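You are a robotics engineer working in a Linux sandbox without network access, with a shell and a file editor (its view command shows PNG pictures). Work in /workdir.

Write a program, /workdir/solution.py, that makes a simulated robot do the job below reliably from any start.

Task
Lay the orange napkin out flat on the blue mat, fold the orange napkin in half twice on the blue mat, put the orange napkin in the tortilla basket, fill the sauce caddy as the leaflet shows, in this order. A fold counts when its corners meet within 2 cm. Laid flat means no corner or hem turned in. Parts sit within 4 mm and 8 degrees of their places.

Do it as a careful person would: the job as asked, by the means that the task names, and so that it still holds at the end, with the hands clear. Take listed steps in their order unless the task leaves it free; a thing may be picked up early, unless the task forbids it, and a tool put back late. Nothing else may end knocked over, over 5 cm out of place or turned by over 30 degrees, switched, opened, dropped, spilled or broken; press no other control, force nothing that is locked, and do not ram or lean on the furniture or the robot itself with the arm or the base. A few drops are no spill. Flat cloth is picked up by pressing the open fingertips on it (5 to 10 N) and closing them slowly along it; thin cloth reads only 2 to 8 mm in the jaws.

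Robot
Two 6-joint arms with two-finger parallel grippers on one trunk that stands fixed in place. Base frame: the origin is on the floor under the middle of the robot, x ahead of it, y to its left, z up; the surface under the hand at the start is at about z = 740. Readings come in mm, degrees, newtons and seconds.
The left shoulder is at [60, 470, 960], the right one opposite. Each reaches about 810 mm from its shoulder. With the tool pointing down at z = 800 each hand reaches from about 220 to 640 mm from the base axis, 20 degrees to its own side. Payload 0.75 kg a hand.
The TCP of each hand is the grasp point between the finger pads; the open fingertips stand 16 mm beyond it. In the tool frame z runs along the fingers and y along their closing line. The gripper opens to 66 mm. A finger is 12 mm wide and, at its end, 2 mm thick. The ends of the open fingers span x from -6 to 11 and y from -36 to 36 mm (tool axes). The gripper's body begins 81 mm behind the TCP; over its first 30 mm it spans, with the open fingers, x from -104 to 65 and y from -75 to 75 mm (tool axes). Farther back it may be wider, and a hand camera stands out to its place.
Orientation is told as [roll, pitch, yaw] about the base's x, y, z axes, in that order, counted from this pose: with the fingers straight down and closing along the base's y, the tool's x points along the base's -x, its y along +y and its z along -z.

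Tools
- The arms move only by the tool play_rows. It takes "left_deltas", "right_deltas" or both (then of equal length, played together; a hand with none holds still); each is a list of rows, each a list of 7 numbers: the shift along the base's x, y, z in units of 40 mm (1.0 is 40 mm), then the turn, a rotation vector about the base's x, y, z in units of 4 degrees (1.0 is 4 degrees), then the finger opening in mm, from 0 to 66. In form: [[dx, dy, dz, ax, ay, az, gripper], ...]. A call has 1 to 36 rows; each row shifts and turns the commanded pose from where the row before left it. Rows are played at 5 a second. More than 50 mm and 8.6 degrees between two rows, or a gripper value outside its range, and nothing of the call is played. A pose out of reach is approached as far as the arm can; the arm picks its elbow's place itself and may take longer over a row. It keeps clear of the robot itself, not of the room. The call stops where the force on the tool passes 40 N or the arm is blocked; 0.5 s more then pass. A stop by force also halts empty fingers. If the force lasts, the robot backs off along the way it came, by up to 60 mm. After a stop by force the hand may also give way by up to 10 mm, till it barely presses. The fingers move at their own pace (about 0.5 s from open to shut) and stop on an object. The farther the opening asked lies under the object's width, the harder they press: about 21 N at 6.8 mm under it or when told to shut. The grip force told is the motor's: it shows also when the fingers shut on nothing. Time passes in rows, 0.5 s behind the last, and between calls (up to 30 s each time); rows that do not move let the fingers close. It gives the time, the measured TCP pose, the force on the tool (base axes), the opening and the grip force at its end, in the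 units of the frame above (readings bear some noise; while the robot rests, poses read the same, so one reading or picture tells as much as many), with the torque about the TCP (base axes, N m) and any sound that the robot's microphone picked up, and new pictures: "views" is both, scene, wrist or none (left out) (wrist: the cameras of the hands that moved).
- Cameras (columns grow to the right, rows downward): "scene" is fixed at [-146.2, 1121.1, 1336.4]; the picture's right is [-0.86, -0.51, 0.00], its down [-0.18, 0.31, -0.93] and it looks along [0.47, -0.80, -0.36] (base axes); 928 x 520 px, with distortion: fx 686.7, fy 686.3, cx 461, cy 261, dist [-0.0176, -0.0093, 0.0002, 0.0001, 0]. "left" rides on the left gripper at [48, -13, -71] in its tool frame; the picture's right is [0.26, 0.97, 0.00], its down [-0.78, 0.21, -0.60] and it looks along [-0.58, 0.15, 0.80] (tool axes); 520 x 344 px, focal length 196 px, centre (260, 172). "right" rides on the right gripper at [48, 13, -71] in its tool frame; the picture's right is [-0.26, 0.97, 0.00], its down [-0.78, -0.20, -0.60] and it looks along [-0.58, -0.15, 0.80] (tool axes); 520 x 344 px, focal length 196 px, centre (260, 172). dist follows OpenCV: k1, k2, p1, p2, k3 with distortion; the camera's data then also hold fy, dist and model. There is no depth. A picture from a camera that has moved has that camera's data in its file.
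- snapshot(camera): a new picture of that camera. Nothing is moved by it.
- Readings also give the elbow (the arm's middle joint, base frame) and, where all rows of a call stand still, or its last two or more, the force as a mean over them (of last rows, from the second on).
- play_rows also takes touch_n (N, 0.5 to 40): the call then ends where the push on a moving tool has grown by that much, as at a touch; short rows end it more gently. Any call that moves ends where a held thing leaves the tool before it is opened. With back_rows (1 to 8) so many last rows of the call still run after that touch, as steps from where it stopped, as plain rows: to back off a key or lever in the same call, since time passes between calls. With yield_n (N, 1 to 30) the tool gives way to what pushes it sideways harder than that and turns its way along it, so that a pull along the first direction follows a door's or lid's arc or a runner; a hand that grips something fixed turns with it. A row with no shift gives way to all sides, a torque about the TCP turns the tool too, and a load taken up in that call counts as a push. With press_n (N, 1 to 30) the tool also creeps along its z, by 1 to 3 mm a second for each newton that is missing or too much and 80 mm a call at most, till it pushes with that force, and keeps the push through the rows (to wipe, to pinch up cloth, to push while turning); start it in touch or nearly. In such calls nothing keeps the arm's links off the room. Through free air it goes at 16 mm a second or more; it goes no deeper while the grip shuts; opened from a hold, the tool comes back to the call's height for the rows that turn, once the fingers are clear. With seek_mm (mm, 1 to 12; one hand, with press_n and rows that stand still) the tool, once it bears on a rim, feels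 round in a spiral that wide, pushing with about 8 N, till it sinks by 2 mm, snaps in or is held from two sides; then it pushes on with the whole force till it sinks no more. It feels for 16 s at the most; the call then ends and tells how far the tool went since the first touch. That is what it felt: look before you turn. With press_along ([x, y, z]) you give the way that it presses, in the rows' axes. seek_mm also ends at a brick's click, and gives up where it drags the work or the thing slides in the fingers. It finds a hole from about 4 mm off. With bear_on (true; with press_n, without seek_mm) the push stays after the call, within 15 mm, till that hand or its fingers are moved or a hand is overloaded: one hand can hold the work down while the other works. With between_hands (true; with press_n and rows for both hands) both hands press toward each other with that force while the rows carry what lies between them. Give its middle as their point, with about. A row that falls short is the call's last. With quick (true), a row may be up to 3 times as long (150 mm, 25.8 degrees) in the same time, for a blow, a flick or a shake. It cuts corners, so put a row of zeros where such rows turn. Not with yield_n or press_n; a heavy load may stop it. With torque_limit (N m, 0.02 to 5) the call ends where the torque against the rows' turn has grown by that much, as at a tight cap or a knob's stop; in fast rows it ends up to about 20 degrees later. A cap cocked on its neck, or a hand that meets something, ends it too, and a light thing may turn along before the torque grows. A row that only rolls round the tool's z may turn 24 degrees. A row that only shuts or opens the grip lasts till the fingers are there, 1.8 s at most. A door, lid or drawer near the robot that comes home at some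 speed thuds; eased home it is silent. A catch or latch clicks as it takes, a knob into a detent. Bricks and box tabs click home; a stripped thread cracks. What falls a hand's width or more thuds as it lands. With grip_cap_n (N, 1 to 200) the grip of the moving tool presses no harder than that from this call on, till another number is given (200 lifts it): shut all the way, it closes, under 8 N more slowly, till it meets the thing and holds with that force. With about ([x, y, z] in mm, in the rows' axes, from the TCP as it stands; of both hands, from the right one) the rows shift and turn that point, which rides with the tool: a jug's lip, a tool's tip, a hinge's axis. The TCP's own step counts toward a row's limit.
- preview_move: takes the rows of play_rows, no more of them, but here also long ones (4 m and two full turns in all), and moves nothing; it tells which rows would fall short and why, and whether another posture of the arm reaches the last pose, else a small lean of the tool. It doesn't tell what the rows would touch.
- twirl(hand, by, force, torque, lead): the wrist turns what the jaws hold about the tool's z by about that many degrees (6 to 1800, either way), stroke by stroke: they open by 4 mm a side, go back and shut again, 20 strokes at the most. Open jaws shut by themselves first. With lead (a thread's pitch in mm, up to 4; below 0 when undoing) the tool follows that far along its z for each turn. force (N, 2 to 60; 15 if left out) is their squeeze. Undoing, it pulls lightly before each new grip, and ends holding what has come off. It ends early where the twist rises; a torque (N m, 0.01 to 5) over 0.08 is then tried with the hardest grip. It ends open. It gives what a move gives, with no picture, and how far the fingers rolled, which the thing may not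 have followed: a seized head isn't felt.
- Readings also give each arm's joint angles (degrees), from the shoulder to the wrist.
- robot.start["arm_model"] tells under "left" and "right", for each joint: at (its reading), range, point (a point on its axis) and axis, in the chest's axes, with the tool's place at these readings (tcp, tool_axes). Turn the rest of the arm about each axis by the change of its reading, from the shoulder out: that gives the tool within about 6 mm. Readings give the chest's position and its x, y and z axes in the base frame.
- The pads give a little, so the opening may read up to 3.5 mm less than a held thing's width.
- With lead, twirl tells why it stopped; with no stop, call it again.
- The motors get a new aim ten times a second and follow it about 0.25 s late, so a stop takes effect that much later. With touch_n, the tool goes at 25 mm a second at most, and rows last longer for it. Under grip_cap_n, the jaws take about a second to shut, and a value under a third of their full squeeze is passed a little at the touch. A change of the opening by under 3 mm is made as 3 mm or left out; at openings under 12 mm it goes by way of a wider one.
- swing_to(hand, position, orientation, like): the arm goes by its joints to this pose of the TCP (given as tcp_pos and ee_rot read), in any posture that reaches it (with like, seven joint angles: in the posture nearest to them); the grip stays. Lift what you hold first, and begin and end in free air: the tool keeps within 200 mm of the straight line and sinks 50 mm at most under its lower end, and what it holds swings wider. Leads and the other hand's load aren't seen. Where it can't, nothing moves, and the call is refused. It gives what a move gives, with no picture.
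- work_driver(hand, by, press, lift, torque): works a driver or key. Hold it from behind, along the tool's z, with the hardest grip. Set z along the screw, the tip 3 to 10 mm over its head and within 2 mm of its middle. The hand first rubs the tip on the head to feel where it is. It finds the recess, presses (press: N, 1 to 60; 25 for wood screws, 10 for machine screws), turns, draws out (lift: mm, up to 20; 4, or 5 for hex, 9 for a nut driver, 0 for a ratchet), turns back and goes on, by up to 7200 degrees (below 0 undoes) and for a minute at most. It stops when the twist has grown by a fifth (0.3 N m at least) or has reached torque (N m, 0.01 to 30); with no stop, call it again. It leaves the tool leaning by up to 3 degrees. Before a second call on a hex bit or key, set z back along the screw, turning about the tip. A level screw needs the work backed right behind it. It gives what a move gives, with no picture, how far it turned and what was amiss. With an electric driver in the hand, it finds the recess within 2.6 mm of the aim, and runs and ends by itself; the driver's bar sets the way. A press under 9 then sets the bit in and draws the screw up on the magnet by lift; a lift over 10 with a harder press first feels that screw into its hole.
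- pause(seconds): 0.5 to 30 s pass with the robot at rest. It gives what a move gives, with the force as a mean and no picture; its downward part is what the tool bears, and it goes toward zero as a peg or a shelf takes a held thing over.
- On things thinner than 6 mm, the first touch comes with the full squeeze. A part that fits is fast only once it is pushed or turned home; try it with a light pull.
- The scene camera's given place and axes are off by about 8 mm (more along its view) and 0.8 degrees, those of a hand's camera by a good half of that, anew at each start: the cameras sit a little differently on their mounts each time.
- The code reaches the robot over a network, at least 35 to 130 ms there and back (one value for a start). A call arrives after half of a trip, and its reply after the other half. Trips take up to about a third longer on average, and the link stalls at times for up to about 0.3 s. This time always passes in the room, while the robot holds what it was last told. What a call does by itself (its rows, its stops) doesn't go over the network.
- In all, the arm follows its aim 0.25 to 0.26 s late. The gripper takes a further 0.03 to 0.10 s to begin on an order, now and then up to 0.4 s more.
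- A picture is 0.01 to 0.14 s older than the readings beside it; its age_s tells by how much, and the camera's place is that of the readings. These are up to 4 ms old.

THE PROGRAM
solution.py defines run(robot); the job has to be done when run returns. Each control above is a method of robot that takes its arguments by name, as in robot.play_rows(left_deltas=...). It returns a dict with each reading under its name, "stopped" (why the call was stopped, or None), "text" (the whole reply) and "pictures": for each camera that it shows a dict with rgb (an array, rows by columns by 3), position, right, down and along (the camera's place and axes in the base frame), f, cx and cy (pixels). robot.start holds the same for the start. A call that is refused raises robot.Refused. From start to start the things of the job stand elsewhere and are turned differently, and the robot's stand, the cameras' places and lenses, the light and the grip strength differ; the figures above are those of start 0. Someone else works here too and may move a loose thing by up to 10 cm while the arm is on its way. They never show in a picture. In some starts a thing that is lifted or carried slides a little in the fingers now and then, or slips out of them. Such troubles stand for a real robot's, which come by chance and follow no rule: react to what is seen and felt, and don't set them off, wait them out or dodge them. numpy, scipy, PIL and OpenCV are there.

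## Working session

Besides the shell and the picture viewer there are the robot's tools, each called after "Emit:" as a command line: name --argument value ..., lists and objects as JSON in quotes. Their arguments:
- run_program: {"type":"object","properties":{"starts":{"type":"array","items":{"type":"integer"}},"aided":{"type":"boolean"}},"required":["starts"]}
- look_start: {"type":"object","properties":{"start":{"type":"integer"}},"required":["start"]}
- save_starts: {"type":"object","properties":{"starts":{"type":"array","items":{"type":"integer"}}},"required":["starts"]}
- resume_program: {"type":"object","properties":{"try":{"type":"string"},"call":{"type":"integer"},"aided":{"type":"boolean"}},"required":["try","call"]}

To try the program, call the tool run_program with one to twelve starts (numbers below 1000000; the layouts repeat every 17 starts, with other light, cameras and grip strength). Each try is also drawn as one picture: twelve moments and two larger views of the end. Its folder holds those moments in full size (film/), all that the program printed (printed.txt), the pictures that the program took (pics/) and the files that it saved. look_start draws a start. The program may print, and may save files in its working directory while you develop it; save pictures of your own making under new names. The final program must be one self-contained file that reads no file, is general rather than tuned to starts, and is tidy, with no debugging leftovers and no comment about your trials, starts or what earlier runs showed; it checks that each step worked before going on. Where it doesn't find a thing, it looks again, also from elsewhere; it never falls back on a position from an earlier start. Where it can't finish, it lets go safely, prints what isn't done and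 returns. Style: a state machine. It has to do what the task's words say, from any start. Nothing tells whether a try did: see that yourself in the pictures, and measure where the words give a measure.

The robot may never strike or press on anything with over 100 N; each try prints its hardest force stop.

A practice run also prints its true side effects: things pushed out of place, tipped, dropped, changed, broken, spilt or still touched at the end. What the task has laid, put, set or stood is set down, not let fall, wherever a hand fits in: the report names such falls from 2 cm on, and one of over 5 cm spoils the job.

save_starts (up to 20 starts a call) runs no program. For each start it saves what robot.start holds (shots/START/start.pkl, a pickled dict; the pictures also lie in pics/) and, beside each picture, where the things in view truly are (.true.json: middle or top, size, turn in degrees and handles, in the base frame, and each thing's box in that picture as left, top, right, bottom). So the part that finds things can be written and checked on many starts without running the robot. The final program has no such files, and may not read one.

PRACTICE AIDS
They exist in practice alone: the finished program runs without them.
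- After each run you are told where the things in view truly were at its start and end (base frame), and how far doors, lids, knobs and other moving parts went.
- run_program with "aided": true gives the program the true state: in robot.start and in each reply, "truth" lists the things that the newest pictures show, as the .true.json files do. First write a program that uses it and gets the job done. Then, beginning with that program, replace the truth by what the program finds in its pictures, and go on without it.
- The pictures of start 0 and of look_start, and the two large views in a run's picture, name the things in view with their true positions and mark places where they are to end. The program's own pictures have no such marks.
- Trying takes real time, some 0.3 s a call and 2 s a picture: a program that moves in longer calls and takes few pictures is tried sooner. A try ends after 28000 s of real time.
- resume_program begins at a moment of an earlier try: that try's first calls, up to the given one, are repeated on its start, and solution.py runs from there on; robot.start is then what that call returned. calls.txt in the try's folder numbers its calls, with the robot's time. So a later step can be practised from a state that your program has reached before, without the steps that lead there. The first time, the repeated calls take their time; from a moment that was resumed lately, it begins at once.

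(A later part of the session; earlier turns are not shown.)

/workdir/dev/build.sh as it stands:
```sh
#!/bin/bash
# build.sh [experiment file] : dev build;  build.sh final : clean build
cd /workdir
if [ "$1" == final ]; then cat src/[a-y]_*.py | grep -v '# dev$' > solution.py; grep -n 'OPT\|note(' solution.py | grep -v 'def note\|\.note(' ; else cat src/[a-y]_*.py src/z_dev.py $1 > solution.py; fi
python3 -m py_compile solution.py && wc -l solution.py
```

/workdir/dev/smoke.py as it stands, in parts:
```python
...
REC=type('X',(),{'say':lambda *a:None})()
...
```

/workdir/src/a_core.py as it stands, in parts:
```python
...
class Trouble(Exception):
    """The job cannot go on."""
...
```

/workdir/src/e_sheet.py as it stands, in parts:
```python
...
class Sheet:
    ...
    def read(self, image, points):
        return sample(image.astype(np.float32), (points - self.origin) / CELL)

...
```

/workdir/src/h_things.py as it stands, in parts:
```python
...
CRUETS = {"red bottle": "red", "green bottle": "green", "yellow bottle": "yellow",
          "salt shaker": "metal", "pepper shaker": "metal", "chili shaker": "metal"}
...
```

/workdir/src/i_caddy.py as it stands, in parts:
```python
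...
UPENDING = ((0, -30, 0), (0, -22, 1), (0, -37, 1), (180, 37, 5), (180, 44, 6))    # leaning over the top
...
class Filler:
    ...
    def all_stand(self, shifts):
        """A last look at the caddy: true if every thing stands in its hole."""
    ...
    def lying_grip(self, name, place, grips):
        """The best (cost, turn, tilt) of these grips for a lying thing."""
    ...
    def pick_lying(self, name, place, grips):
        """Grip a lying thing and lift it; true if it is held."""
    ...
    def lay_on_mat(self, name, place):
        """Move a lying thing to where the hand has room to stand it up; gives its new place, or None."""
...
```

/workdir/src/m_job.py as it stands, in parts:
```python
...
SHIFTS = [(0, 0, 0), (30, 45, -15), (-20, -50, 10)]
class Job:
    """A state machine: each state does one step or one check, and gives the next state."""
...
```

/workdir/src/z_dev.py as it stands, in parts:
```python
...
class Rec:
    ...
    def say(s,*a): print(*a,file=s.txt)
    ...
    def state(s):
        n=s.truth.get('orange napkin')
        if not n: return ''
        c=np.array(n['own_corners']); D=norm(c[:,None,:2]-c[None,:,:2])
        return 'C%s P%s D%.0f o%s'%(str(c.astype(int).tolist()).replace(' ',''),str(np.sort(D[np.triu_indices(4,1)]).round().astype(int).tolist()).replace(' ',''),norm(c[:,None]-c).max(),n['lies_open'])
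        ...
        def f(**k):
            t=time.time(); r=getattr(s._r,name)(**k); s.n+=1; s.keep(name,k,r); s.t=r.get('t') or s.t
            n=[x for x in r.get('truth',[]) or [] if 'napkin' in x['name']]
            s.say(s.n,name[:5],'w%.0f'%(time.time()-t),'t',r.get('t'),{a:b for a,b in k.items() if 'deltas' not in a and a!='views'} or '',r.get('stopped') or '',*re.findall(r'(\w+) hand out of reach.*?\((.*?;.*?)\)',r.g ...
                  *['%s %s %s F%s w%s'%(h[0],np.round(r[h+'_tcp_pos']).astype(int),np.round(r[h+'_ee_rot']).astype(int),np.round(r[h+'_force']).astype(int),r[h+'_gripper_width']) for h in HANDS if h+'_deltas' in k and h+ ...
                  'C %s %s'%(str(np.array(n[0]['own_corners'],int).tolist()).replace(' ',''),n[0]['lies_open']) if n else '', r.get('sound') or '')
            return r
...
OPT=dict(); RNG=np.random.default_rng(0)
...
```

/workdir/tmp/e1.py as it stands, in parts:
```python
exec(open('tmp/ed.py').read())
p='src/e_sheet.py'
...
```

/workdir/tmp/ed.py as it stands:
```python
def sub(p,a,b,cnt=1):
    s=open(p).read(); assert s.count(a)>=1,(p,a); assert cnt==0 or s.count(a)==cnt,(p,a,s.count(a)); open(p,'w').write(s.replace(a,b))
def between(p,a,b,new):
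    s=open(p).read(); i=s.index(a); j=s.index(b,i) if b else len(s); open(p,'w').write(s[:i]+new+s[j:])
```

```bash
cd /workdir && cat src/g_napkin.py src/m_job.py
```

```text
# ---------------------------------------------------------------- spreading the napkin

class Spreader:
    """Lays the napkin out by lifting it at two tips, again and again, until these are two corners."""

    def __init__(self, hands):
        self.hands, self.rig, self.room = hands, hands.rig, hands.room
        x, y = self.room.mat[:2]
        self.home = np.array([max(x - 30, 415), min(y + 36, -18)])    # the middle of the spread napkin
        self.shuns = []     # points where taking hold led nowhere
        self.let_go = []    # points where the fingers last left the napkin
        self.shares = []    # how much of it showed before each lift by two tips, since the last by one
        self.stalls = 0     # how many of these lifts in a row gained nothing

    def improve(self, sheet):
        """Lift the napkin and lay it down once more; false if no part of it is in reach."""
        share = sheet.area / SIZE ** 2
        self.stalls = self.stalls + 1 if share < min(0.6, max(self.shares, default=0) + 0.05) else 0
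        self.shuns += self.let_go * bool(self.stalls)
        self.shares.append(share)
        stuck = self.stalls >= 3 or len(self.shares) >= 14 or is_folded(sheet, 1)
        if self.lies_on_mat(sheet) and not stuck and self.spread(sheet):
            return True
        self.shares = []
        return self.draw_out(sheet)

    def lies_on_mat(self, sheet):
        return mat_distance(sheet.middle, self.room.mat) < 20

    def is_ready(self, sheet):
        """Whether it lies flat on the mat, within reach; a small flaw that keeps coming back is let be."""
        return (sheet.is_flat(slack=min(sum(share > 0.9 for share in self.shares) / 2, 4))
                and abs(bearing(sheet.axes[0])) < 18 and np.abs(sheet.middle - self.home).max() < 45
                and mat_distance(sheet.corners, self.room.mat).max() < 5)

    def merit(self, sheet, tip):
        """How well worth taking a tip is. What trailed farthest behind the hands is mostly a corner."""
        behind = norm(sheet.outline - np.mean(self.let_go or [sheet.middle], 0))
        trailed = bool(self.let_go) and behind[tip] > max(behind.max() - 15, 280 - 40 * len(self.let_go))
        shunned = sum(norm(sheet.outline[tip] - other) < 45 for other in self.shuns[-4:])
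        return max(sheet.cornerness(tip), 0.9 * (trailed and sheet.area < 0.6 * SIZE ** 2)) - 0.6 * shunned

    def take(self, grabs, stances):
        """Pinch the napkin; lets go again unless every hand holds cloth."""
        self.let_go = []
        if self.hands.hover(grabs, stances) and self.hands.pinch(grabs, stances):
            self.shuns.clear()
            return True
        note('untaken')  # dev
        self.shuns += [grab.point for side, grab in grabs.items() if not self.hands.grips(side)]
        self.hands.release(45)
        return False

    def draw_out(self, sheet, depth=26.0):
        """Lift the napkin by one tip and draw it out across the mat; false if no tip is in reach."""
        order = sorted(sheet.tips, key=lambda tip: -norm(sheet.outline[tip] - sheet.middle)
                       - 100 * self.merit(sheet, tip))
        spots = [sheet.inside(tip, depth) for tip in order] + [(sheet.middle, along(0))]
        for point, inward in spots:
            for side in HANDS[::1 if point[1] > self.room.mat[1] - 20 else -1]:
                grabs = {side: Grab(point, inward, 46, strict=45)}
                stances = self.hands.plan(grabs)
                if stances:
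                    note('one', side=side, xy=point)  # dev
                    if self.take(grabs, stances):
                        self.hands.carry([({side: at(self.rig.tip(side), 900)}, 45)])
                        self.trail(side)
                    return True
        return False

    def trail(self, side):
        """Let the napkin hang from one hand, then trail it onto the mat."""
        hands, sign = self.hands, self.rig.arms[side].sign
        hands.headings[side] = -45 * sign
        first, last = self.room.mat[:2] + [-170, -90 * sign], self.room.mat[:2] + [125, 140 * sign]
        if hands.carry([({side: at(self.room.mat[:2] + [0, 150 * sign], 1170)}, 45)]):
            hands.carry([({side: at(first + share * (last - first), z)}, 42)
                         for share, z in ((0, 1170), (0.15, 1090), (0.6, 900), (1, MAT_Z + 14))])
            self.let_go = [last]
        hands.release()

    def pairs(self, sheet):
        """Pairs of tips, those first that are most like two corners with a hem between them."""
        ranked = []
        for pair in itertools.combinations(sheet.tips, 2):
            span = sheet.outline[pair[0]] - sheet.outline[pair[1]]
            length, hem = norm(span), sheet.hem_between(*pair)
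            if length > 150:
                score = hem + 0.4 * min(length, SIZE) - 1.5 * max(length - SIZE - 10, 0)
                score += 30 * abs(span[1]) / length - 80 * (length < 250 and sheet.area > 0.58 * SIZE ** 2)
                score += sum(100 * self.merit(sheet, tip) for tip in pair)
                ranked.append((-score, pair, hem))
        return [entry[1:] for entry in sorted(ranked)[:8]]

    @staticmethod
    def grabs_for(sheet, pair, hem, by_edge):
        """Ways to take two tips, one in each hand: (grabs, turn that squares them, penalty)."""
        for tips in (pair, pair[::-1]):
            left, right = sheet.outline[list(tips)]
            leftward = unit(left - right)
            swing = wrap(90 - bearing(leftward))
            if abs(swing) > 112:
                continue
            if not by_edge:
                yield {side: Grab(*sheet.inside(tip, 25), 46) for side, tip in zip(HANDS, tips)}, swing, 4.0
            if (hem > 0.6 * norm(left - right) and (hem > 240 or min(sheet.bend[list(tips)]) > 45)
                    and not is_folded(sheet, 2)):
                inward = across(leftward) * np.sign(across(leftward) @ (sheet.middle - left))
                edges = [sheet.outline[norm(sheet.outline - point + 8 * inward).argmin()]
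                         for point in (left - 12 * leftward, right + 12 * leftward)]
                yield {side: EdgeGrab(edge, inward, 13) for side, edge in zip(HANDS, edges)}, swing, 0.0

    def spread(self, sheet):
        """Take two tips, let the napkin hang taut between them and lay it out; false if none will do."""
        # Only a grip on the very edge leaves no lasting tuck, so it comes first once the corners lie free.
        for by_edge, (pair, hem) in itertools.product((sheet.area > 0.6 * SIZE ** 2, False), self.pairs(sheet)):
            options = []
            for grabs, swing, penalty in self.grabs_for(sheet, pair, hem, by_edge):
                stances = self.hands.plan(grabs)
                if stances:
                    cost = sum(stance[0] for stance in stances.values()) + (swing / 70) ** 2 + penalty
                    options.append((cost, grabs, stances, swing))
            if options:
                _, grabs, stances, swing = min(options, key=lambda option: option[0])
                note('two', a=grabs['left'].point, b=grabs['right'].point, hem=hem, psi=swing, edge=isinstance(grabs['left'], EdgeGrab), way=1)  # dev
                if self.take(grabs, stances):
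                    self.lay_out(swing, 135 if isinstance(grabs["left"], EdgeGrab) else 131)
                return True
        return False

    def lay_out(self, swing, widest):
        """Hang the napkin squarely in front of the table and trail it onto the mat.

        The table's edge wipes its foot, so that no corner turns under.
        """
        rig, hands = self.rig, self.hands
        tips = hands.tips()
        half = min(norm(tips["left"] - tips["right"]) / 2, widest) - 8

        def both(x, z):
            return {side: at(self.home + [x, arm.sign * half], z) for side, arm in rig.arms.items()}

        held = hands.carry([({side: at(tip, 860) for side, tip in tips.items()}, 45)])
        for side in HANDS:
            hands.headings[side] += swing
        if held and hands.carry([(both(-85, 1110), 45)]):
            half = self.draw_taut(widest) - 2
            note('taut', span=2 * half + 4)  # dev
            if self.shares[-1] < 0.45:
                hands.shake()
            end = SIZE / 2 - 10
            if hands.holding() and hands.carry(
                    [(both(end - back, z), pace) for back, z, pace in (
                        (392, 1110, 45), (385, 1003, 30), (255, 990, 26), (190, 930, 36), (40, 790, 40),
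                        (0, MAT_Z + 18, 20))]):
                self.let_go = [tip[:2] + [15, 0] for tip in hands.tips().values()]
                hands.slip_off(along(0), dip=11)
                return
        self.after_slip()

    def draw_taut(self, widest):
        """The hands part until they feel the pull; gives half their distance."""
        rig = self.rig
        rig.move({side: pose(rig.tip(side) + [0, 3 * arm.sign, 0], pace=4) for side, arm in rig.arms.items()})
        rest = widest - norm(rig.tip("left") - rig.tip("right")) / 2
        if rest > 2:
            steps = int(np.ceil(rest / 5))
            rig.play({side: [[0, arm.sign * rest / steps / 40, 0, 0, 0, 0, 0]] * steps
                      for side, arm in rig.arms.items()}, touch_n=4)
        return norm(rig.tip("left") - rig.tip("right")) / 2

    def after_slip(self):
        """Bring down what is still held."""
        hands = self.hands
        note('slip', why=self.rig.stopped)  # dev
        hands.forget_empty()
        if len(hands.headings) == 1 and hands.tips().popitem()[1][2] > MAT_Z + 110:
            self.trail(*hands.headings)
        elif hands.headings:
            hands.carry([({side: at(tip, MAT_Z + 16) for side, tip in hands.tips().items()}, 30)])
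            hands.release()


# ---------------------------------------------------------------- folding the napkin and putting it away

HALF = 147.0    # from the hems to the crease of a true fold
STRIP = 7.5     # so much of the lower hem is left bare after the first fold, for the fingers to catch


class Folder:
    """Folds the napkin by lifting its midline and trailing it down again; draws it into the basket."""

    def __init__(self, hands, flat):
        self.hands, self.rig, self.margins = hands, hands.rig, flat.margins()
        self.home = np.array([max(hands.room.mat[0] - 172, 313) + HALF / 2, -34])    # of the halved napkin
        self.strip = STRIP    # as it was last seen
        self.misses = 0       # how often the second fold has failed
        self.deeper = 0       # how much farther in than at its end the two hems are to be pinched

    def middle_stripe(self, first, second):
        """How far the middle stripe lies from the midline between two hems, towards the second."""
        return (self.margins[first] - self.margins[second]) / 2

    def take_line(self, grabs, stances, layers):
        """Pinch both ends of a line; true if both hands hold."""
        if not (stances and self.hands.hover(grabs, stances)):
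            return False
        for side, grab in grabs.items():
            grab.aim(self.hands.close_up(side, MAT_Z + 2 * layers))
        return self.hands.pinch(grabs, stances)

    def hang_and_lay(self, stances, spine, onward, run):
        """Lift the held midline until the halves hang, and trail them over `run` so that it ends at `spine`.

        The hems touch down sliding, so that no corner turns under.
        """
        hands, tips, line = self.hands, self.hands.tips(), across(onward)
        half = norm(tips["left"] - tips["right"]) / 2 + 1.5
        swing = turn([0, 0, wrap(bearing(line) - bearing(tips["left"] - tips["right"]))])
        path = (run, 150, 22), (run, 146, 22), (run - 62, 116, 16), (0.35 * run, 62, 22), (12, 18, 14)
        ways = {side: [pose(at(tip, MAT_Z + 150), pace=22)] + [
            pose(at(spine - back * onward + self.rig.arms[side].sign * half * line, MAT_Z + height),
                 swing @ stances[side][2], pace=pace) for back, height, pace in path]
            for side, tip in tips.items()}
        return self.lay_down(ways, onward)

    def lay_down(self, ways, onward):
        """Carry the held edge to the ends of these ways and let go; false if it got lost."""
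        if self.rig.move(ways) and self.hands.holding():
            self.hands.slip_off(onward)
            return True
        note('lost', why=self.rig.stopped)  # dev
        self.hands.set_down()
        return False

    def fold_once(self, flat):
        """The near half ends on top of the far half."""
        (away, rightward), corners = flat.axes, flat.corners
        stripe = self.middle_stripe("near", "far") * away
        grabs = {side: LineGrab(corners[ends].mean(0), sign * rightward, 11, stripe)
                 for side, ends, sign in (("left", [0, 3], 1), ("right", [1, 2], -1))}
        stances = self.hands.plan(grabs)
        if not self.take_line(grabs, stances, 1):
            self.hands.unpinch(grabs)
            return False
        return self.hang_and_lay(stances, self.home + [HALF / 2, 0], along(0), 215)

    def fold_twice(self, halved):
        """The right half ends on top of the left. The left hand, leaning, catches the bare lower hem."""
        away, rightward = halved.axes
        hem, heading = halved.edge_near(halved.corners[:2].mean(0), away), bearing(away)
        stripe = self.middle_stripe("left", "right") * rightward
        grabs = {"left": LineGrab(hem, away, max(self.strip + 0.5 + self.deeper, 6.5), stripe),
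                 "right": LineGrab(halved.edge_near(hem + HALF * away, -away), -away, 15, stripe, at_hem=False)}
        crease, arm = at(grabs["right"].point, MAT_Z), self.rig.arms["right"]
        tilt = min(range(0, 20, 2), key=lambda tilt: max(arm.overreach(tool(heading, tilt), crease), 0))
        stances = {"left": (0, heading, tool(heading, 27 + tilt)), "right": (0, heading, tool(heading, tilt))}
        if not (self.take_line(grabs, stances, 2) and self.both_layers_rise(grabs["left"])):
            self.hands.unpinch(grabs)
            return False
        return self.hang_and_lay(stances, self.home + [-4, 56], along(90), 182)

    def both_layers_rise(self, grab):
        """Lift a little more and see whether the mat has come bare where the hem lay."""
        self.rig.move({side: pose(at(tip, MAT_Z + 34), pace=10) for side, tip in self.hands.tips().items()}, rest=1)
        view = self.rig.view("left")
        pixels = view.project([at(grab.point + (depth - grab.inset) * grab.inward + aside * across(grab.inward), MAT_Z + 1)
                               for depth in (3, 5, 7, 9) for aside in (-4, 0, 4)])
        bare = np.mean(sample(view.rgb[..., 2], pixels) > sample(view.rgb[..., 0], pixels))
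        both = self.rig.arms["left"].width > 1.9
        note('mid2', bare=100 * bare, w=self.rig.arms['left'].width, inset=float(grab.inset))  # dev
        self.deeper += -2 if bare < 0.5 else 0 if both else 2
        return bare >= 0.5 and both

    def mend(self, halved):
        """Draw the top layer square, with an even strip of the lower hem left bare; true once it lies so."""
        hands, (away, rightward), corners = self.hands, halved.axes, halved.corners
        hems = {side: halved.edge_near(corners[:2].mean(0) + aside * rightward, away)
                for side, aside in zip(HANDS, (-92, 92))}
        goals = hands.poise({side: hem + 48 * away for side, hem in hems.items()}, bearing(away), MAT_Z + 4)
        overhangs = 2 * (halved.sides()[[3, 1]] - HALF - 2.5)
        for attempt in range(5 if goals else 0):
            views = {side: hands.close_up(side, MAT_Z + 2.5) for side in HANDS}
            strips = np.array([views[side].bare_strip(hems[side], away, self.margins["near"]) for side in HANDS])
            flanks = np.array([max(views[side].bare_strip(corner + 45 * away, way * rightward, self.margins[side]), 0)
                               for side, corner, way in zip(HANDS, corners, (1, -1))])
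            note('strips', mm=np.r_[strips, flanks], _hems=hems, _away=away, P=REC.state())  # dev
            if flanks.sum() > 15 + 10 * (abs(strips[0] - strips[1]) > 10):
                return False    # a side is turned in
            # Where nothing lies bare, the top layer overhangs, and the side is longer for it.
            shifts = STRIP - np.where(strips > 3.5, strips, -np.maximum(overhangs, 0))
            aside = flanks[1] - flanks[0]
            if np.abs(shifts).max() < 2.6 + attempt / 3 and abs(aside) < 5 + attempt:
                self.strip = strips.mean()
                return True
            overhangs -= shifts
            hands.nudge(goals, {side: shift * away + (0.8 * aside - arm.sign) * rightward
                                for (side, arm), shift in zip(self.rig.arms.items(), shifts)})
        return False

    def put_away(self, folded, basket):
        """Take the napkin by its spine and trail it over the rim into the basket."""
        hands, inward = self.hands, folded.axes[1]
        grabs = {"left": EdgeGrab(folded.edge_near(folded.corners[[0, 3]].mean(0), inward), inward, 18.5, True)}
        stances = hands.plan(grabs)
        if not (stances and hands.hover(grabs, stances) and hands.pinch(grabs, stances)):
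            hands.release()
            return False
        self.rig.picture('left'); note('taken', _c=REC.corners() if REC.truth else None)  # dev
        start, ahead = self.rig.tip("left")[:2], along(90 + basket[2])
        end = basket[:2] + 40 * ahead
        guides = np.array([start, start - 110 * inward, end - 170 * ahead, end])
        tail, way = start + 90 * inward, []
        for u in np.linspace(0, 1, 15)[1:]:
            point = np.dot([(1 - u) ** 3, 3 * u * (1 - u) ** 2, 3 * u * u * (1 - u), u ** 3], guides)
            pull = unit(point - tail)
            tail = point - 90 * pull
            height = np.interp(norm(end - point), [0, 25, 115, 200, 300], [20, 32, 65, 65, 24])
            heading = stances["left"][1] + wrap(bearing(pull) - bearing(-inward))
            way.append(pose(at(point, MAT_Z + height), tool(heading), pace=22))
        return self.lay_down({"left": way}, ahead)


def is_folded(sheet, quarters):
    """Whether the outline is about that of so many quarters of the napkin, side by side."""
    sides = np.tile([quarters * HALF, HALF], 2)
    return 0.85 < sheet.area / (quarters * HALF ** 2) < 1.3 and np.abs(sheet.sides() - sides - 3).max() < 24


def is_neat(sheet, slack):
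    """Whether the outline is that of four quarters squarely on one another."""
    sides = HALF + 2 + np.array([0, STRIP / 2, -1, STRIP / 2])
    return is_folded(sheet, 1) and np.abs(sheet.sides() - sides).max() < 7 + slack


def lies_in(sheet, basket):
    return np.abs((sheet.outline - basket[:2]) @ turn2(basket[2])).max() < BASKET_HALF - 4


# ---------------------------------------------------------------- the job

STEPS = ("lay the napkin out flat", "fold the napkin in half twice", "put the napkin in the basket",
         "fill the sauce caddy")
# Spots to look at for the napkin and the basket, and other places from which to look for the rest.
SPOTS = np.array([(630, 300), (370, 340), (520, 450), (680, 100), (290, 150), (450, -350)], float)
SHIFTS = [(0, 0, 0), (30, 45, -15), (-20, -50, 10)]


class Job:
    """A state machine: each state does one step or one check, and gives the next state."""

    # How often each state may be entered.
    LIMITS = {"calibrate": 3, "look_around": 3, "spread": 80, "fold_once": 12, "check_halved": 30,
              "fold_twice": 24, "check_folded": 16, "put_away": 8, "check_basket": 12,
              "take_stock": 14, "stand_up": 6, "fill": 20, "check_caddy": 1}

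    def __init__(self, robot):
        self.robot, self.rig = robot, Rig(robot)
        self.hands = self.spreader = self.folder = self.filler = None
        self.napkin = self.basket = None    # as they were last seen
        self.done = 0                       # how many of the STEPS
        self.visits = dict.fromkeys(self.LIMITS, 0)
        self.repeats = 0                    # how often the state has followed on itself

    def run(self):
        state = self.calibrate
        state = OPT.pop('from', state)  # dev
        try:
            while state:
                state = enter(self, state)  # dev
                name = state.__name__
                self.visits[name] += 1
                if self.visits[name] > self.LIMITS[name]:
                    raise Trouble(f"too many tries at '{name.replace('_', ' ')}'")
                following = state()
                self.repeats = self.repeats + 1 if following == state else 0
                state = following
        except (Trouble, self.robot.Refused) as trouble:
            self.give_up(trouble)

    def give_up(self, trouble):
        """Set down what is held, lift the hands and tell what is left."""
        try:
            if self.hands:
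                self.hands.set_down()
                self.filler.put_back()
                self.hands.withdraw()
        except self.robot.Refused as refusal:
            print(f"The hands could not be withdrawn: {refusal}")
        print(f"Stopped: {trouble}. Not done: {'; '.join(STEPS[self.done:])}.")
        if self.done == 3:
            print(f"Not in the caddy: {', '.join(self.filler.waiting) or 'unknown'}.")

    # ------------------------------------------------------------ finding things

    def viewpoint(self, name):
        """Another shift of the hand for each visit of a state."""
        return SHIFTS[(self.visits[name] - 1) % len(SHIFTS)]

    def on_mat(self):
        self.napkin = Sheet(self.hands.survey(), self.hands.room.mat, self.hands.room.mat)
        note('look', st=self.st, area=self.napkin.area / 900, **(dict(sides=self.napkin.sides(), blunt=self.napkin.blunt(), hem=self.napkin.hemmed()) if self.napkin.area > 15000 else {}))  # dev
        return self.napkin

    def find_napkin(self):
        """The napkin, on the mat or anywhere round it."""
        napkin = self.on_mat()
        if napkin.area and self.spreader.lies_on_mat(napkin):
            return napkin
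        for spot in [napkin.middle, *SPOTS] if napkin.area else SPOTS:
            for _ in range(2):
                napkin = Sheet([self.hands.look_at(spot)], self.hands.room.mat, spot, 220, MAT_Z + 8)
                note('heap', area=napkin.area / 900)  # dev
                if not napkin.area or norm(napkin.middle - spot) < 70:
                    break
                spot = napkin.middle
            if napkin.area:
                return napkin
        raise Trouble("the napkin is not to be seen")

    def find_basket(self):
        """Look for the basket from more and more places; true once it is found."""
        views = []
        for spot in [SPOTS[1] if self.basket is None else self.basket[:2], *SPOTS[:5]]:
            views.append(self.hands.look_at(spot))
            basket = find_basket(views)
            if basket is not None:
                self.basket = basket
                self.hands.room.posts["basket"] = basket_posts(basket)
                note('basket', at=basket)  # dev
                return True
        return False

    # ------------------------------------------------------------ the states

    def calibrate(self):
        mat = survey(self.rig, lift=25 * self.repeats)
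        if mat is None:
            return self.calibrate
        self.hands = Hands(self.rig, Room(self.rig.arms, mat))
        self.spreader, self.filler = Spreader(self.hands), Filler(self.hands)
        note('cal', mat=mat, _arms={h: a.errors for h, a in self.rig.arms.items()})  # dev
        return self.look_around

    def look_around(self):
        """Learn what stands round the mat, so as to keep clear of it."""
        if not self.filler.take_stock(SHIFTS[self.repeats]) and self.repeats < 2:
            return self.look_around
        if not self.find_basket():
            raise Trouble("the basket is not to be seen")
        return self.spread

    def spread(self):
        self.done = 0
        napkin = self.find_napkin()
        if self.spreader.is_ready(napkin):
            self.done, self.folder = 1, Folder(self.hands, napkin)
            return self.fold_once
        if not self.spreader.improve(napkin):
            raise Trouble("the napkin is out of reach")
        return self.spread

    def fold_once(self):
        return self.check_halved if self.folder.fold_once(self.napkin) else self.spread

    def check_halved(self):
        napkin = self.on_mat()
        return self.fold_twice if is_folded(napkin, 2) and self.folder.mend(napkin) else self.spread

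    def fold_twice(self):
        if self.folder.fold_twice(self.napkin):
            return self.check_folded
        self.folder.misses += 1
        return self.check_halved if self.folder.misses < 4 else self.spread

    def check_folded(self):
        if not is_neat(self.on_mat(), slack=self.visits["check_folded"] / 2):
            return self.spread
        self.done = 2
        return self.put_away

    def put_away(self):
        if not self.find_basket():
            raise Trouble("the basket is not to be seen")
        return self.check_basket if self.folder.put_away(self.napkin, self.basket) else self.check_folded

    def check_basket(self):
        """The napkin must lie in the basket with its corners still together."""
        view = self.hands.look_at(self.basket[:2], back=0)
        napkin = Sheet([view], self.hands.room.mat, self.basket, 180, BASKET_FLOOR + 6)
        note('inbasket', area=napkin.area / 900, **(dict(sides=napkin.sides(), off=np.abs((napkin.outline - self.basket[:2]) @ turn2(self.basket[2])).max()) if napkin.area else {}))  # dev
        if not (is_folded(napkin, 1) and lies_in(napkin, self.basket)):
            return self.spread
        self.done = 3
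        return self.take_stock

    def take_stock(self):
        self.rig.move({"left": self.hands.parked("left")})
        found = self.filler.take_stock(self.viewpoint("take_stock"))
        if not self.filler.waiting:
            return self.check_caddy
        return self.fill if found else self.stand_up

    def stand_up(self):
        """What does not stand on the table may have fallen over."""
        self.filler.stand_up(self.viewpoint("stand_up"))
        return self.take_stock

    def fill(self):
        if not self.filler.set_next():
            return self.take_stock
        return self.fill if self.filler.waiting else self.check_caddy

    def check_caddy(self):
        if not self.filler.all_stand(SHIFTS):
            raise Trouble("not every thing is seen standing in the caddy")
        self.done = 4
        self.hands.withdraw()
        print("Done: the napkin lies folded in the basket and the caddy is filled.")
        return None


def run(robot):
    Job(robot).run()
```

```bash
cd /workdir && cat src/i_caddy.py; cat dev/smoke2.py
```

```text
# ---------------------------------------------------------------- filling the caddy

CLEARANCE = 32.0                       # of a carried thing over what it passes
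WINDOW = (225, -625), (740, -100)      # the part of the table where the caddy and its things may stand
# Right-hand poses (x, y, z, heading, tilt) that show the right part of the table.
OVERVIEW = [(520, -400, 1040, 0, 10), (440, -440, 1060, 0, -12), (290, -440, 1060, 0, -15),
            (430, -560, 1050, 90, -15), (380, -300, 1050, 0, -12)]
# Grips on a lying thing: the hand's turn from the bearing of its top, the tilt and a penalty.
UPENDING = ((0, -30, 0), (0, -22, 1), (0, -37, 1), (180, 37, 5), (180, 44, 6))    # leaning over the top
SHIFTING = [(turned, tilt, abs(tilt) / 15) for turned in (0, 180) for tilt in range(-30, 31, 10)]


def posts_of(colour, place, foot):
    if colour == "metal":
        return [[*place, 18, foot + 68]]
    return [[*place, 18, foot + 82], [*place, 11, foot + 122]]


class Hold:
    """A bottle or shaker in the fingers; it is upright when they lean by `tilt`."""

    def __init__(self, name, arm, heading, tilt, frame, foot, view):
        self.name, self.arm, self.heading, self.tilt = name, arm, heading, tilt
        self.profile, self.origin = profile_of(CRUETS[name]), (foot[:2], heading)
        axes, tip = arm.pose()
        self.offset = axes.T @ (foot - tip) * [1, 0, 1]    # of the foot from the fingertips, tool frame
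        self.frame = axes.T @ frame
        self.skin = skin(self.profile, bearing(frame.T @ (view.position - foot))) @ self.frame.T + self.offset
        self.markings = markings(view, tip + self.skin @ axes.T)

    def foot(self):
        axes, tip = self.arm.pose()
        return tip + axes @ self.offset

    def goal(self, foot, heading):
        """The fingertips' place and axes at which the thing stands upright on that point."""
        axes = tool(heading, self.tilt)
        return foot - axes @ self.offset, axes

    def mind_slide(self, view):
        """Tell by its markings whether the thing has slid down in the fingers, and allow for that."""
        axes, tip = self.arm.pose()
        slides = np.arange(0, 36.0)[:, None] * -self.frame[:, 2]
        scores = np.array([self.markings @ markings(view, tip + (self.skin + slide) @ axes.T) for slide in slides])
        note('slide', d=int(scores.argmax()), best=float(scores.max() * 100), zero=float(scores[0] * 100))  # dev
        if scores.max() > scores[:3].max() + 0.1:
            self.offset, self.skin = self.offset + slides[scores.argmax()], self.skin + slides[scores.argmax()]

    def mind_neck(self):
        """Narrow fingers hold a bottle by its neck: take its foot to hang as low as it may."""
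        upright = self.frame[:, 2]
        if self.arm.width < 30:
            self.offset = self.offset - (self.offset @ upright + 114) * upright

    def sight_foot(self, view):
        """Correct where the foot is taken to be, by its outline in this picture."""
        axes, foot = self.arm.pose()[0], self.foot()

        def frames(places):
            return np.array([axes @ self.frame] * len(places)), np.c_[places, np.full(len(places), foot[2])]

        place = fit_outline([view], self.profile, frames, foot[:2], [3, 3], below=25 if self.tilt > 0 else 200)[0]
        note('foot', d=axes.T @ at(place - foot[:2], 0))  # dev
        self.offset = self.offset + 0.6 * axes.T @ at(place - foot[:2], 0)


class Filler:
    """The right hand sets the bottles and shakers into the caddy, one by one."""

    def __init__(self, hands):
        self.hands, self.rig, self.room = hands, hands.rig, hands.room
        self.arm = self.rig.arms["right"]
        self.caddy = None
        self.waiting = list(CRUETS)
        self.places = {}     # on the table; the shakers' names are only guessed until `told_apart`
        self.told_apart = False
        self.held = None     # a Hold

    def empty_holes(self):
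        return list(range(len(CRUETS) - len(self.waiting), len(CRUETS)))

    def next_hole(self):
        return placed(self.caddy, HOLES[self.empty_holes()[0]])

    def overview(self, shift):
        return [self.rig.look({"right": [self.hands.raised("right", 905),
                                         pose(np.add(tip, shift), tool(heading, tilt), OPEN)]})[0]
                for *tip, heading, tilt in OVERVIEW]

    def vacant(self, places):
        """Which of these places are in reach, and clear of the leaflet and of the things found so far."""
        clear = [norm(places - other) > 30 for other in self.places.values()]
        return np.all(clear + [norm(places - self.arm.shoulder[:2]) < 650,
                               self.room.to_leaflet(places, TABLE_Z) > 45], 0)

    def take_stock(self, shift):
        """Look over the right part of the table; true if the caddy and all waiting things are found."""
        views = self.overview(shift)
        leaflet = None if self.room.leaflet_seen else find_leaflet(views, self.room.mat)
        if leaflet:
            self.room.leaflet, self.room.leaflet_seen = leaflet, True
        found = self.locate_caddy(views)
        if found and stands_in(views, CRUETS[self.waiting[0]], self.next_hole()):
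            self.waiting.pop(0)
        self.places, self.told_apart = {}, False
        self.post_all()
        self.room.blank_out(views, ["caddy", *CRUETS])
        for colour in dict.fromkeys(CRUETS[name] for name in self.waiting):
            names = [name for name in self.waiting if CRUETS[name] == colour]
            least = 0.19 if colour == "metal" else 0.13
            self.places.update(zip(names, find_standing(views, colour, len(names), *WINDOW, self.vacant, least)))
        self.post_all()
        note('stock', caddy=self.caddy, places={k[:3]: v.round().tolist() for k, v in self.places.items()}, leaflet=self.room.leaflet[0], merits=str(MERITS[-4:]))  # dev
        return found and len(self.places) == len(self.waiting)

    def locate_caddy(self, views):
        """Find the caddy by its holes or, once these are mostly filled, by the bottles in it."""
        empty, guesses = self.empty_holes(), [] if self.caddy is None else [self.caddy]
        if len(empty) > 3:
            guesses.append(find_caddy(views, empty))
        else:
            red, yellow = (find_standing(views, colour, 1, *WINDOW) for colour in ("red", "yellow"))
            if red and yellow:
                angle = bearing(yellow[0] - red[0])
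                guesses.append(np.r_[red[0] - turn2(angle) @ HOLES[0], angle])
        fits = [fit_caddy(views, guess, empty) for guess in guesses if guess is not None]
        caddy, points = max(fits, key=lambda fit: fit[1], default=(None, 0))
        if points > 25 * len(empty):
            self.caddy = caddy
        return points > 25 * len(empty)

    def post_all(self):
        """Tell the room where everything stands."""
        for number, (name, colour) in enumerate(CRUETS.items()):
            self.room.posts.pop(name, None)
            if name in self.places:
                self.room.posts[name] = posts_of(colour, self.places[name], TABLE_Z)
            elif name not in self.waiting:
                self.room.posts[name] = posts_of(colour, placed(self.caddy, HOLES[number]), SEAT_Z)
        if self.caddy is not None:
            self.room.posts["caddy"] = ([[x, y, 6, z + 5] for x, y, z in placed(self.caddy, BOARD)]
                                        + [[x, y, 42, PLATE_Z] for x, y in placed(self.caddy, HOLES)])

    def tell_shakers_apart(self):
        """Look at each waiting shaker from the side and name it; false if one is not there."""
        names, looks = list(self.places), []
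        for name in names:
            place = self.places[name]
            heading = min(self.arm.outward(place) + np.arange(-120, 121, 15), key=lambda way: self.room.grip_cost(
                "right", at(place - 80 * along(way), 906), way, 24, OPEN, None))
            view, = self.rig.look({"right": [self.hands.raised("right", 900),
                                             pose(at(place - 75 * along(heading), 895), tool(heading, 24), OPEN)]})
            found = find_standing([view], "metal", 1, place - 26, place + 26)
            if not found:
                return False
            looks.append((found[0], shaker_looks(view, found[0])[-len(names):]))
            note('shaker', at=found[0], looks=np.round(shaker_looks(view, found[0]) * 100))  # dev
        order = max(itertools.permutations(looks), key=lambda way: np.trace([look for _, look in way]))
        self.places, self.told_apart = dict(zip(names, (place for place, _ in order))), True
        self.post_all()
        return True

    def plan(self, name):
        """The fingers' tilt, and the hand's headings at the thing and at its hole."""
        options = []
        for tilt in (8, 14, 20, 26, 32, 0, -8, -16):
            cost, taking = self.room.astride("right", at(self.places[name], TABLE_Z + GRIP_HEIGHT), tilt, 58, name)
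            more, giving = self.room.astride("right", at(self.next_hole(), SEAT_Z + GRIP_HEIGHT), tilt, 44, name)
            options.append((cost + more + (tilt / 20) ** 2 + 3 * (tilt < 8), tilt, taking, giving))
        note('plan', k=name, best=np.array(min(options)))  # dev
        if np.isinf(min(options)[0]):
            raise Trouble(f"the hand has no room to set the {name}")
        return min(options)[1:]

    def pick(self, name, tilt, heading):
        """Look at the thing from close by and grip it; true if it is held."""
        rig, axes, colour, place = self.rig, tool(heading, tilt), CRUETS[name], self.places[name]
        profile, offset = profile_of(colour), GRIP_HEIGHT * UP + 12 * axes[:, 2]
        over = at(place + offset[:2], TABLE_Z + profile[-1, 1] + 28)
        view, = rig.look({"right": [self.hands.raised("right", 905), pose(at(over, 905), axes, 58), pose(over)]})
        found = find_standing([view], colour, 1, place - 30, place + 30)
        note('pre', k=name, d=found[0] - place if found else None)  # dev
        if not found or norm(found[0] - place) > 20:
            return False
        tip = at(found[0], TABLE_Z) + offset
        rig.move({"right": [pose(at(tip, over[2] - 6), axes, pace=12), pose(tip + 8 * UP, pace=20)]})
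        if rig.move({"right": [pose(tip, axes, pace=5), pose(), pose(grip=0), pose()]}) and self.gripping():
            view = rig.view("right")
            place = fit_outline([view], profile, standing, rig.tip("right")[:2] - offset[:2], [6, 6])[0]
            self.held = Hold(name, self.arm, heading, tilt, np.eye(3), at(place, TABLE_Z), view)
            note('gripped', w=self.arm.width, offset=self.held.offset)  # dev
            return True
        self.let_go(58)
        return False

    def gripping(self):
        return 30 < self.arm.width < 40

    def bring(self, path, heading, rest=0):
        """Take the held thing's foot through (point, pace) waypoints; true if it is still held."""
        way = [pose(*self.held.goal(foot, heading), pace=pace) for foot, pace in path]
        return self.rig.move({"right": way}, rest) and self.gripping()

    def carry_over(self, place, heading, least=PLATE_Z):
        """Lift the held thing over all that is in the way and take it to that place."""
        start = self.held.foot()
        height = max(self.room.highest(start[:2], place, self.held.name), least) + CLEARANCE
        lift = [(start + 14 * UP, 10), (at(start, height), 30)] if start[2] < height - 14 else [(at(start, height), 20)]
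        way = [pose(*self.held.goal(foot, self.held.heading), pace=pace) for foot, pace in lift]
        way += [pose(*self.held.goal(at(spot, height), heading), pace=35) for spot in (0.3 * start[:2] + 0.7 * place, place)]
        self.held.heading = heading
        return self.rig.move({"right": way}, rest=2) and self.gripping()

    def let_go(self, opening):
        tip = self.rig.tip("right")
        self.rig.move({"right": [pose(grip=opening), pose(), pose(tip + 12 * UP, pace=6),
                                 pose(at(tip, max(tip[2] + 12, 905)), pace=25)]}, rest=1)
        self.held = None

    def sight_hole(self, view):
        """Correct the caddy's place by this picture; false if its holes are not seen there."""
        empty = self.empty_holes()
        caddy, points = fit_caddy([view], self.caddy, empty)
        note('sight', d=caddy - self.caddy, n=points)  # dev
        if points >= 8 * min(len(empty), 3):
            self.caddy = caddy
        return points >= 8 * min(len(empty), 3)

    def find_hole(self, heading):
        """Carry the held thing over its hole; if that hides the hole, look at it from the side."""
        for aside in (0, 75, -75):
            if aside:
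                sideways = across(along(heading))
                aside *= np.sign(sideways @ (self.arm.shoulder[:2] - self.next_hole()))
                spot = self.next_hole() + aside * sideways - 2 * (self.held.tilt - 8) * along(heading)
            else:
                spot = self.next_hole()
            if self.room.to_leaflet(spot, TABLE_Z) < 50 and aside:
                continue
            if not self.carry_over(spot, heading, PLATE_Z + 40):
                return False
            view = self.rig.view("right")
            self.held.mind_slide(view)
            if self.sight_hole(view):
                return not aside or self.carry_over(self.next_hole(), heading)
        return False

    def sink(self, depth):
        """Lower the held thing in small steps until it bears on something or is that low."""
        lags, foot = [], self.held.foot
        while foot()[2] > depth and sum(lags[-2:]) < 3.2 and len(lags) < 20:
            before = foot()[2]
            self.rig.play({"right": [[0, 0, -0.05, 0, 0, 0, 0]] * 2})
            lags.append(4 - (before - foot()[2]))
        note('sunk', z=float(foot()[2]), lags=np.array(lags))  # dev
        return max(sum(lags[-2:]), 0)

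    def insert(self, heading):
        """Feel the held thing into its hole, trying the likeliest spots first; true if it went in."""
        rig, held, steps = self.rig, self.held, np.arange(-6, 6.1, 0.5)
        aims = np.array(list(itertools.product(steps, steps)))
        chances = np.exp(-norm(aims) ** 2 / 8)
        for attempt in range(10):
            if attempt % 4 == 0:
                if not self.bring([(at(self.next_hole(), PLATE_Z + 14), 20)], heading, rest=2):
                    return False
                view = rig.view("right")
                held.mind_slide(view)
                held.sight_foot(view)
                self.sight_hole(view)
            above = at(self.next_hole() + aims[chances.argmax()], PLATE_Z + 5)
            if not self.bring([(above, 4)], heading):
                return False
            rig.settle({"right": held.goal(above, heading)}, within=1.3)
            tried = held.foot()[:2] - self.next_hole()
            note('peck', tried=tried)  # dev
            strain = self.sink(SEAT_Z - 10)
            if held.foot()[2] < SEAT_Z + 9:
                return self.gripping()
            chances *= 1 - 0.95 * np.exp(-norm(aims - tried) ** 2 / 4)
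            rig.play({"right": [[0, 0, (strain + 9) / 120, 0, 0, 0, 0]] * 3})
        return False

    def set_down(self, place, heading):
        """Stand the held thing on the table, even if it has slid down to its neck."""
        for _ in range(2):
            self.held.mind_neck()
            firm = self.gripping()
            if self.arm.width > 8 and (self.carry_over(place, heading, TABLE_Z + 30) or not firm):
                break
        if self.gripping():
            self.held.mind_slide(self.rig.view("right"))
        if self.arm.width > 8:
            self.bring([(at(place, TABLE_Z + 14), 20)], heading)
            self.sink(TABLE_Z - (12 if self.gripping() else 36))
        self.let_go(58)

    def put_back(self):
        if self.held:
            self.set_down(*self.held.origin)

    def set_next(self):
        """Set the next thing into its hole; false if that failed and the table needs a new look."""
        name = self.waiting[0]
        if CRUETS[name] == "metal" and not (self.told_apart or self.tell_shakers_apart()):
            return False
        tilt, taking, giving = self.plan(name)
        if not self.pick(name, tilt, taking):
            return False
        del self.places[name]
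        if dev_drop(self):  # dev
            return False  # dev
        if not (self.find_hole(giving) and self.insert(giving)):
            self.put_back()
            return False
        self.let_go(44)
        seated = stands_in([self.rig.view("right")], CRUETS[name], self.next_hole())
        note('seated', k=name, ok=seated)  # dev
        if seated:
            self.waiting.remove(name)
            self.post_all()
        return seated

    def all_stand(self, shifts):
        """A last look at the caddy: true if every thing stands in its hole."""
        heading, unseen = self.arm.outward(self.caddy), list(zip(CRUETS.values(), placed(self.caddy, HOLES)))
        for shift in shifts:
            tip = at(self.caddy[:2] - 60 * along(heading), 1010) + shift
            views = self.rig.look({"right": [self.hands.raised("right", 905), pose(tip, tool(heading, -5), OPEN)]})
            unseen = [(colour, hole) for colour, hole in unseen if not stands_in(views, colour, hole)]
            note('allstand', unseen=len(unseen))  # dev
            if not unseen:
                break
        return not unseen

    # ------------------------------------------------------------ things that have fallen over

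    def stand_up(self, shift):
        """Look for a waiting thing that lies on its side and stand it up; true if one was found."""
        views = self.overview(shift)
        self.post_all()
        self.room.blank_out(views, ["caddy", *CRUETS])
        for name in [name for name in self.waiting if name not in self.places]:
            place = find_lying(views, CRUETS[name], self.room.mat, *WINDOW, self.vacant)
            if place is None:
                continue
            if self.lying_grip(name, place, UPENDING)[0] > 10:
                place = self.lay_on_mat(name, place)
            if place is not None and self.pick_lying(name, place, UPENDING):
                spot, heading = self.free_spot(place[:2])
                self.held.heading, self.held.origin = heading, (spot, heading)
                self.bring([(at(spot, 900), 25)], heading)
                self.put_back()
            return True
        return False

    def lying_grip(self, name, place, grips):
        """The best (cost, turn, tilt) of these grips for a lying thing."""
        options = []
        for turned, tilt, more in grips:
            waist, heading = at(place, TABLE_Z + RADIUS + 4), place[2] + turned
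            wrist = waist - HAND_LENGTH * tool(heading, tilt)[:, 2]
            more += max(235 - norm((wrist - self.arm.shoulder)[:2]), 0) / 2
            options.append((self.room.grip_cost("right", waist, heading, tilt, OPEN, name) + more, turned, tilt))
        return min(options)

    def pick_lying(self, name, place, grips):
        """Grip a lying thing and lift it; true if it is held."""
        rig, waist = self.rig, at(place, TABLE_Z + RADIUS + 4)
        cost, turned, tilt = self.lying_grip(name, place, grips)
        note('fallen', k=name, place=place, cost=cost, turned=turned, tilt=tilt)  # dev
        if np.isinf(cost):
            raise Trouble(f"the {name} lies where the hand cannot take it")
        axes = tool(place[2] + turned, tilt)
        over = waist - 75 * axes[:, 2]
        view, = rig.look({"right": [self.hands.raised("right", 905), pose(at(over, 905), axes, OPEN), pose(over, pace=25)]})
        place = fit_outline([view], profile_of(CRUETS[name]), lying, place, [9, 9, 12])[0]
        axes, ((upright,), (foot,)) = tool(place[2] + turned, tilt), lying(place[None])
        tip = at(place, waist[2]) + 14 * axes[:, 2]
        rig.move({"right": [pose(at(tip, over[2] - 15), axes, pace=15), pose(tip + 10 * UP, pace=15)]})
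        if rig.move({"right": [pose(tip, axes, pace=5), pose(), pose(grip=0), pose()]}) and self.gripping():
            self.held = Hold(name, self.arm, place[2] + turned, tilt + (-90 if turned else 90), upright, foot,
                             rig.view("right"))
            if rig.move({"right": [pose(tip + 20 * UP, pace=10), pose(at(tip, 940), pace=30)]}) and self.gripping():
                return True
        self.let_go(OPEN)
        return False

    def lay_on_mat(self, name, place):
        """Move a lying thing to where the hand has room to stand it up; gives its new place, or None."""
        _, turned, tilt = self.lying_grip(name, place, SHIFTING)
        goal = min((np.r_[self.room.mat[0], -135, angle] for angle in range(0, 360, 10)), key=lambda goal: (
            self.lying_grip(name, goal, UPENDING)[0] + self.lying_grip(name, goal, [(turned, tilt, 0)])[0]))
        if not self.pick_lying(name, place, SHIFTING):
            return None
        axes = tool(goal[2] + turned, tilt)
        tip = at(goal, MAT_Z + RADIUS + 6) + 14 * axes[:, 2]
        self.rig.move({"right": [pose(at(tip, 940), axes, pace=35), pose(tip + 15 * UP, pace=25), pose(tip, pace=5)]})
        laid = self.gripping()
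        self.let_go(OPEN)
        return goal if laid else None

    def free_spot(self, near):
        """A place with room round it, and the heading, at which to stand the held thing up."""
        places = plane((330, -580), (560, -290), 0)[::15, ::15, :2].reshape(-1, 2)
        posts = self.room.posts_but(self.held.name)
        room = (norm(places[:, None] - posts[:, :2]) - posts[:, 2]).min(1)
        options = []
        for place in places[np.argsort(norm(places - near) / 20 - np.minimum(room, 75))[:20]]:
            cost, heading = self.room.astride("right", at(place, TABLE_Z + WAIST), self.held.tilt, 58, self.held.name)
            options.append((cost + len(options) / 8, *place, heading))
        note('spot', best=np.array(min(options)))  # dev
        return np.array(min(options)[1:3]), min(options)[3]
"the caddy on a stand-in robot, with the finders replaced by the truth"
exec(open('/workdir/dev/fake.py').read())
def dev_drop(f): return False
fs,fo=find_standing,fit_outline
for num in map(int,sys.argv[1:]):
    T=truth(num); r=Run(f'026_start{20+(num-20)%17}') if (num-20)%17<12 else None
    job=fake(num,r.mat); f=job.filler; REC._r.least=35; job.st='fill'
    k=[k for m,k in r.marks if k['name']=='state' and k['to']=='spread'][0]; j=thaw(k['_job']); f.caddy=j.filler.caddy; f.room.leaflet=j.hands.room.leaflet
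    f.places={n:np.array([t for k,t in T.items() if n.split()[0] in k and n.split()[1] in k and 'centre' in t][0]['centre'][:2]) for n in CRUETS}; [f.room.posts.pop(k) for k in list(f.room.posts) if k!='basket']; f.post_all()
    find_standing=lambda v,c,n,a,b,*x:[(np.array(a)+b)/2]; fit_caddy=lambda v,g,e:(g,999); stands_in=lambda *a:True; f.told_apart=True
    fit_outline=lambda v,p,fr,x,*a,**k:(np.array(x),1)
    for dropdir in(0,100,200,290):
        c=plane((330,-560),(480,-280),0)[::10,::10,:2].reshape(-1,2); P=f.room.posts_but('red bottle'); p=np.r_[c[(norm(c[:,None]-P[:,:2])-P[:,2]).min(1).argmax()],dropdir]
        try:
            if f.pick_lying('red bottle',p):
                spot,h=f.free_spot(p[:2]); f.held.heading,f.held.origin=h,(spot,h); f.bring([(at(spot,900),25)],h); f.put_back()
        except Trouble as e: print(e)
    while f.waiting: print(f.set_next(),end=' ')
    f.all_stand(SHIFTS); REC.txt.flush(); L=open('dev.txt').read().split('\n'); print(num,REC.t); print('\n'.join([l[:150] for l in L if 'unreach' in l or '!!' in l or 'fallen' in l or 'spot' in l][:14]))
```

```bash
cd /workdir && python3 - <<'E'
exec(open('tmp/ed.py').read())
sub('dev/smoke2.py',"            if f.pick_lying('red bottle',p):","""            if f.lying_grip('red bottle',p,UPENDING)[0]>10 or dropdir==200: p=f.lay_on_mat('red bottle',p); print('laid',p)
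            if p is not None and f.pick_lying('red bottle',p,UPENDING):""")
E
cat > dev/f3.py <<'E'
def redirect(job,name):
    if REC.t>OPT['until'] and name not in('check_basket','check_folded','check_halved'): raise Trouble('time')
    if OPT['caddy']:
        if name=='spread': return 'take_stock'
        if name=='take_stock' and job.visits[name]>=8 or name=='check_caddy':
            print('caddy',REC.t,job.filler.waiting,job.filler.all_stand(SHIFTS)); OPT['caddy']=False; return 'spread'
        return name
    if name=='take_stock':
        print('BASKET',job.visits['spread'],REC.t,REC.state().split(' ',1)[-1])
        if not OPT.get('whole'): raise Trouble('enough')
    if name in('fold_once','fold_twice','put_away'): print(name,job.visits['spread'],REC.t,REC.state().split(' ',1)[-1])
    return name
def run(robot):
    robot=Rec(robot); v=robot.num
    globals()['RNG']=np.random.default_rng(v)
    OPT.update(caddy=v>=78,whole=True,until=600)
    if OPT['caddy']: OPT.update(drop=[list(CRUETS)[v%2],list(CRUETS)[3+v%3]],dropdir=(v*110)%360)
    job=Job(robot)
    try: return job.run()
    except Exception: robot.say(traceback.format_exc()); print('CRASH',traceback.format_exc()[-300:])
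E
grep -n 'CRUETS =' -A3 src/h_things.py; dev/build.sh dev/f3.py && cat dev/smoke.py | head -30 && timeout 400 python3 dev/smoke.py 2>&1 | tail -20
```

```text
114:CRUETS = {"red bottle": "red", "green bottle": "green", "yellow bottle": "yellow",
115-          "salt shaker": "metal", "pepper shaker": "metal", "chili shaker": "metal"}
116-
117-
2683 solution.py
"runs the built solution.py on a stand-in robot"
import runpy,os,sys
src=open('/workdir/dev/fake.py').read(); exec(src.replace("Arm.needed_lead=","_x="))
r=Run('026_start22'); G=runpy.run_path('/workdir/solution.py'); g=G['run'].__globals__
os.makedirs('/workdir/tmp/x_start0',exist_ok=True); os.chdir('/workdir/tmp/x_start0')
REC=type('X',(),{'say':lambda *a:None})()
rob=Fake(start_of(5)); rob.least=1.5; g['survey']=lambda rig,lift=0:r.mat; g['Arm'].needed_lead=lambda s,j: np.zeros(6)
S=[sheet_at(r,n) for n in(r.at('look')[1],r.at('look')[3],118,148,163,220,231,241,241,241,241)]
def own(sh):
    o=g['Sheet'].__new__(g['Sheet']); o.__dict__.update(sh.__dict__); return o
om=g['Job'].on_mat; it=iter(S+[S[-1]]*999)
def on_mat(job): om(job); job.napkin=own(next(it)); return job.napkin
g['Job'].on_mat=on_mat; g['find_basket']=lambda v:np.array([370,330,5.]); g['Job'].LIMITS.update(spread=5,take_stock=2)
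g['Spreader'].is_ready=lambda s,sh:sh.is_flat(6)
G['run'](rob); print('smoke ok',rob.t)
fold_once 4 113.2 
Stopped: too many tries at 'spread'. Not done: lay the napkin out flat; fold the napkin in half twice; put the napkin in the basket; fill the sauce caddy.
smoke ok 169.20000000000005
```

```bash
cd /workdir && timeout 500 python3 dev/smoke2.py 11 13 2>&1 | tail -40
```

```text
laid [ 434.2 -135.   310. ]
laid [ 434.2 -135.   310. ]
True True True True True True 11 311.7
== fallen k=redbottle place=[330.0,-500.0,0.0] cost=8.6 turned=0 tilt=-22 
== spot best=[0.5,330.0,-490.0,51.7] 
== fallen k=redbottle place=[330.0,-500.0,100.0] cost=1.4 turned=180 tilt=0 
== fallen k=redbottle place=[434.2,-135.0,310.0] cost=1.3 turned=0 tilt=-30 
== spot best=[0.4,390.0,-460.0,41.7] 
== fallen k=redbottle place=[330.0,-500.0,200.0] cost=0.6 turned=180 tilt=0 
== fallen k=redbottle place=[434.2,-135.0,310.0] cost=1.3 turned=0 tilt=-30 
== spot best=[0.4,390.0,-460.0,41.7] 
== fallen k=redbottle place=[330.0,-500.0,290.0] cost=2.1 turned=0 tilt=-22 
== spot best=[0.5,330.0,-490.0,51.7] 
laid [ 436. -135.  310.]
True True True True True True 13 289.3
== fallen k=redbottle place=[330.0,-560.0,0.0] cost=0.1 turned=0 tilt=-30 
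== spot best=[0.4,330.0,-550.0,31.5] 
== fallen k=redbottle place=[330.0,-560.0,100.0] cost=5.6 turned=180 tilt=37 
== spot best=[0.1,330.0,-550.0,-40.5] 
== fallen k=redbottle place=[330.0,-560.0,200.0] cost=0.6 turned=180 tilt=0 
== fallen k=redbottle place=[436.0,-135.0,310.0] cost=1.3 turned=0 tilt=-30 
== spot best=[0.6,330.0,-520.0,45.5] 
== fallen k=redbottle place=[330.0,-560.0,290.0] cost=0.4 turned=0 tilt=-30 
== spot best=[0.4,330.0,-550.0,31.5] 
```

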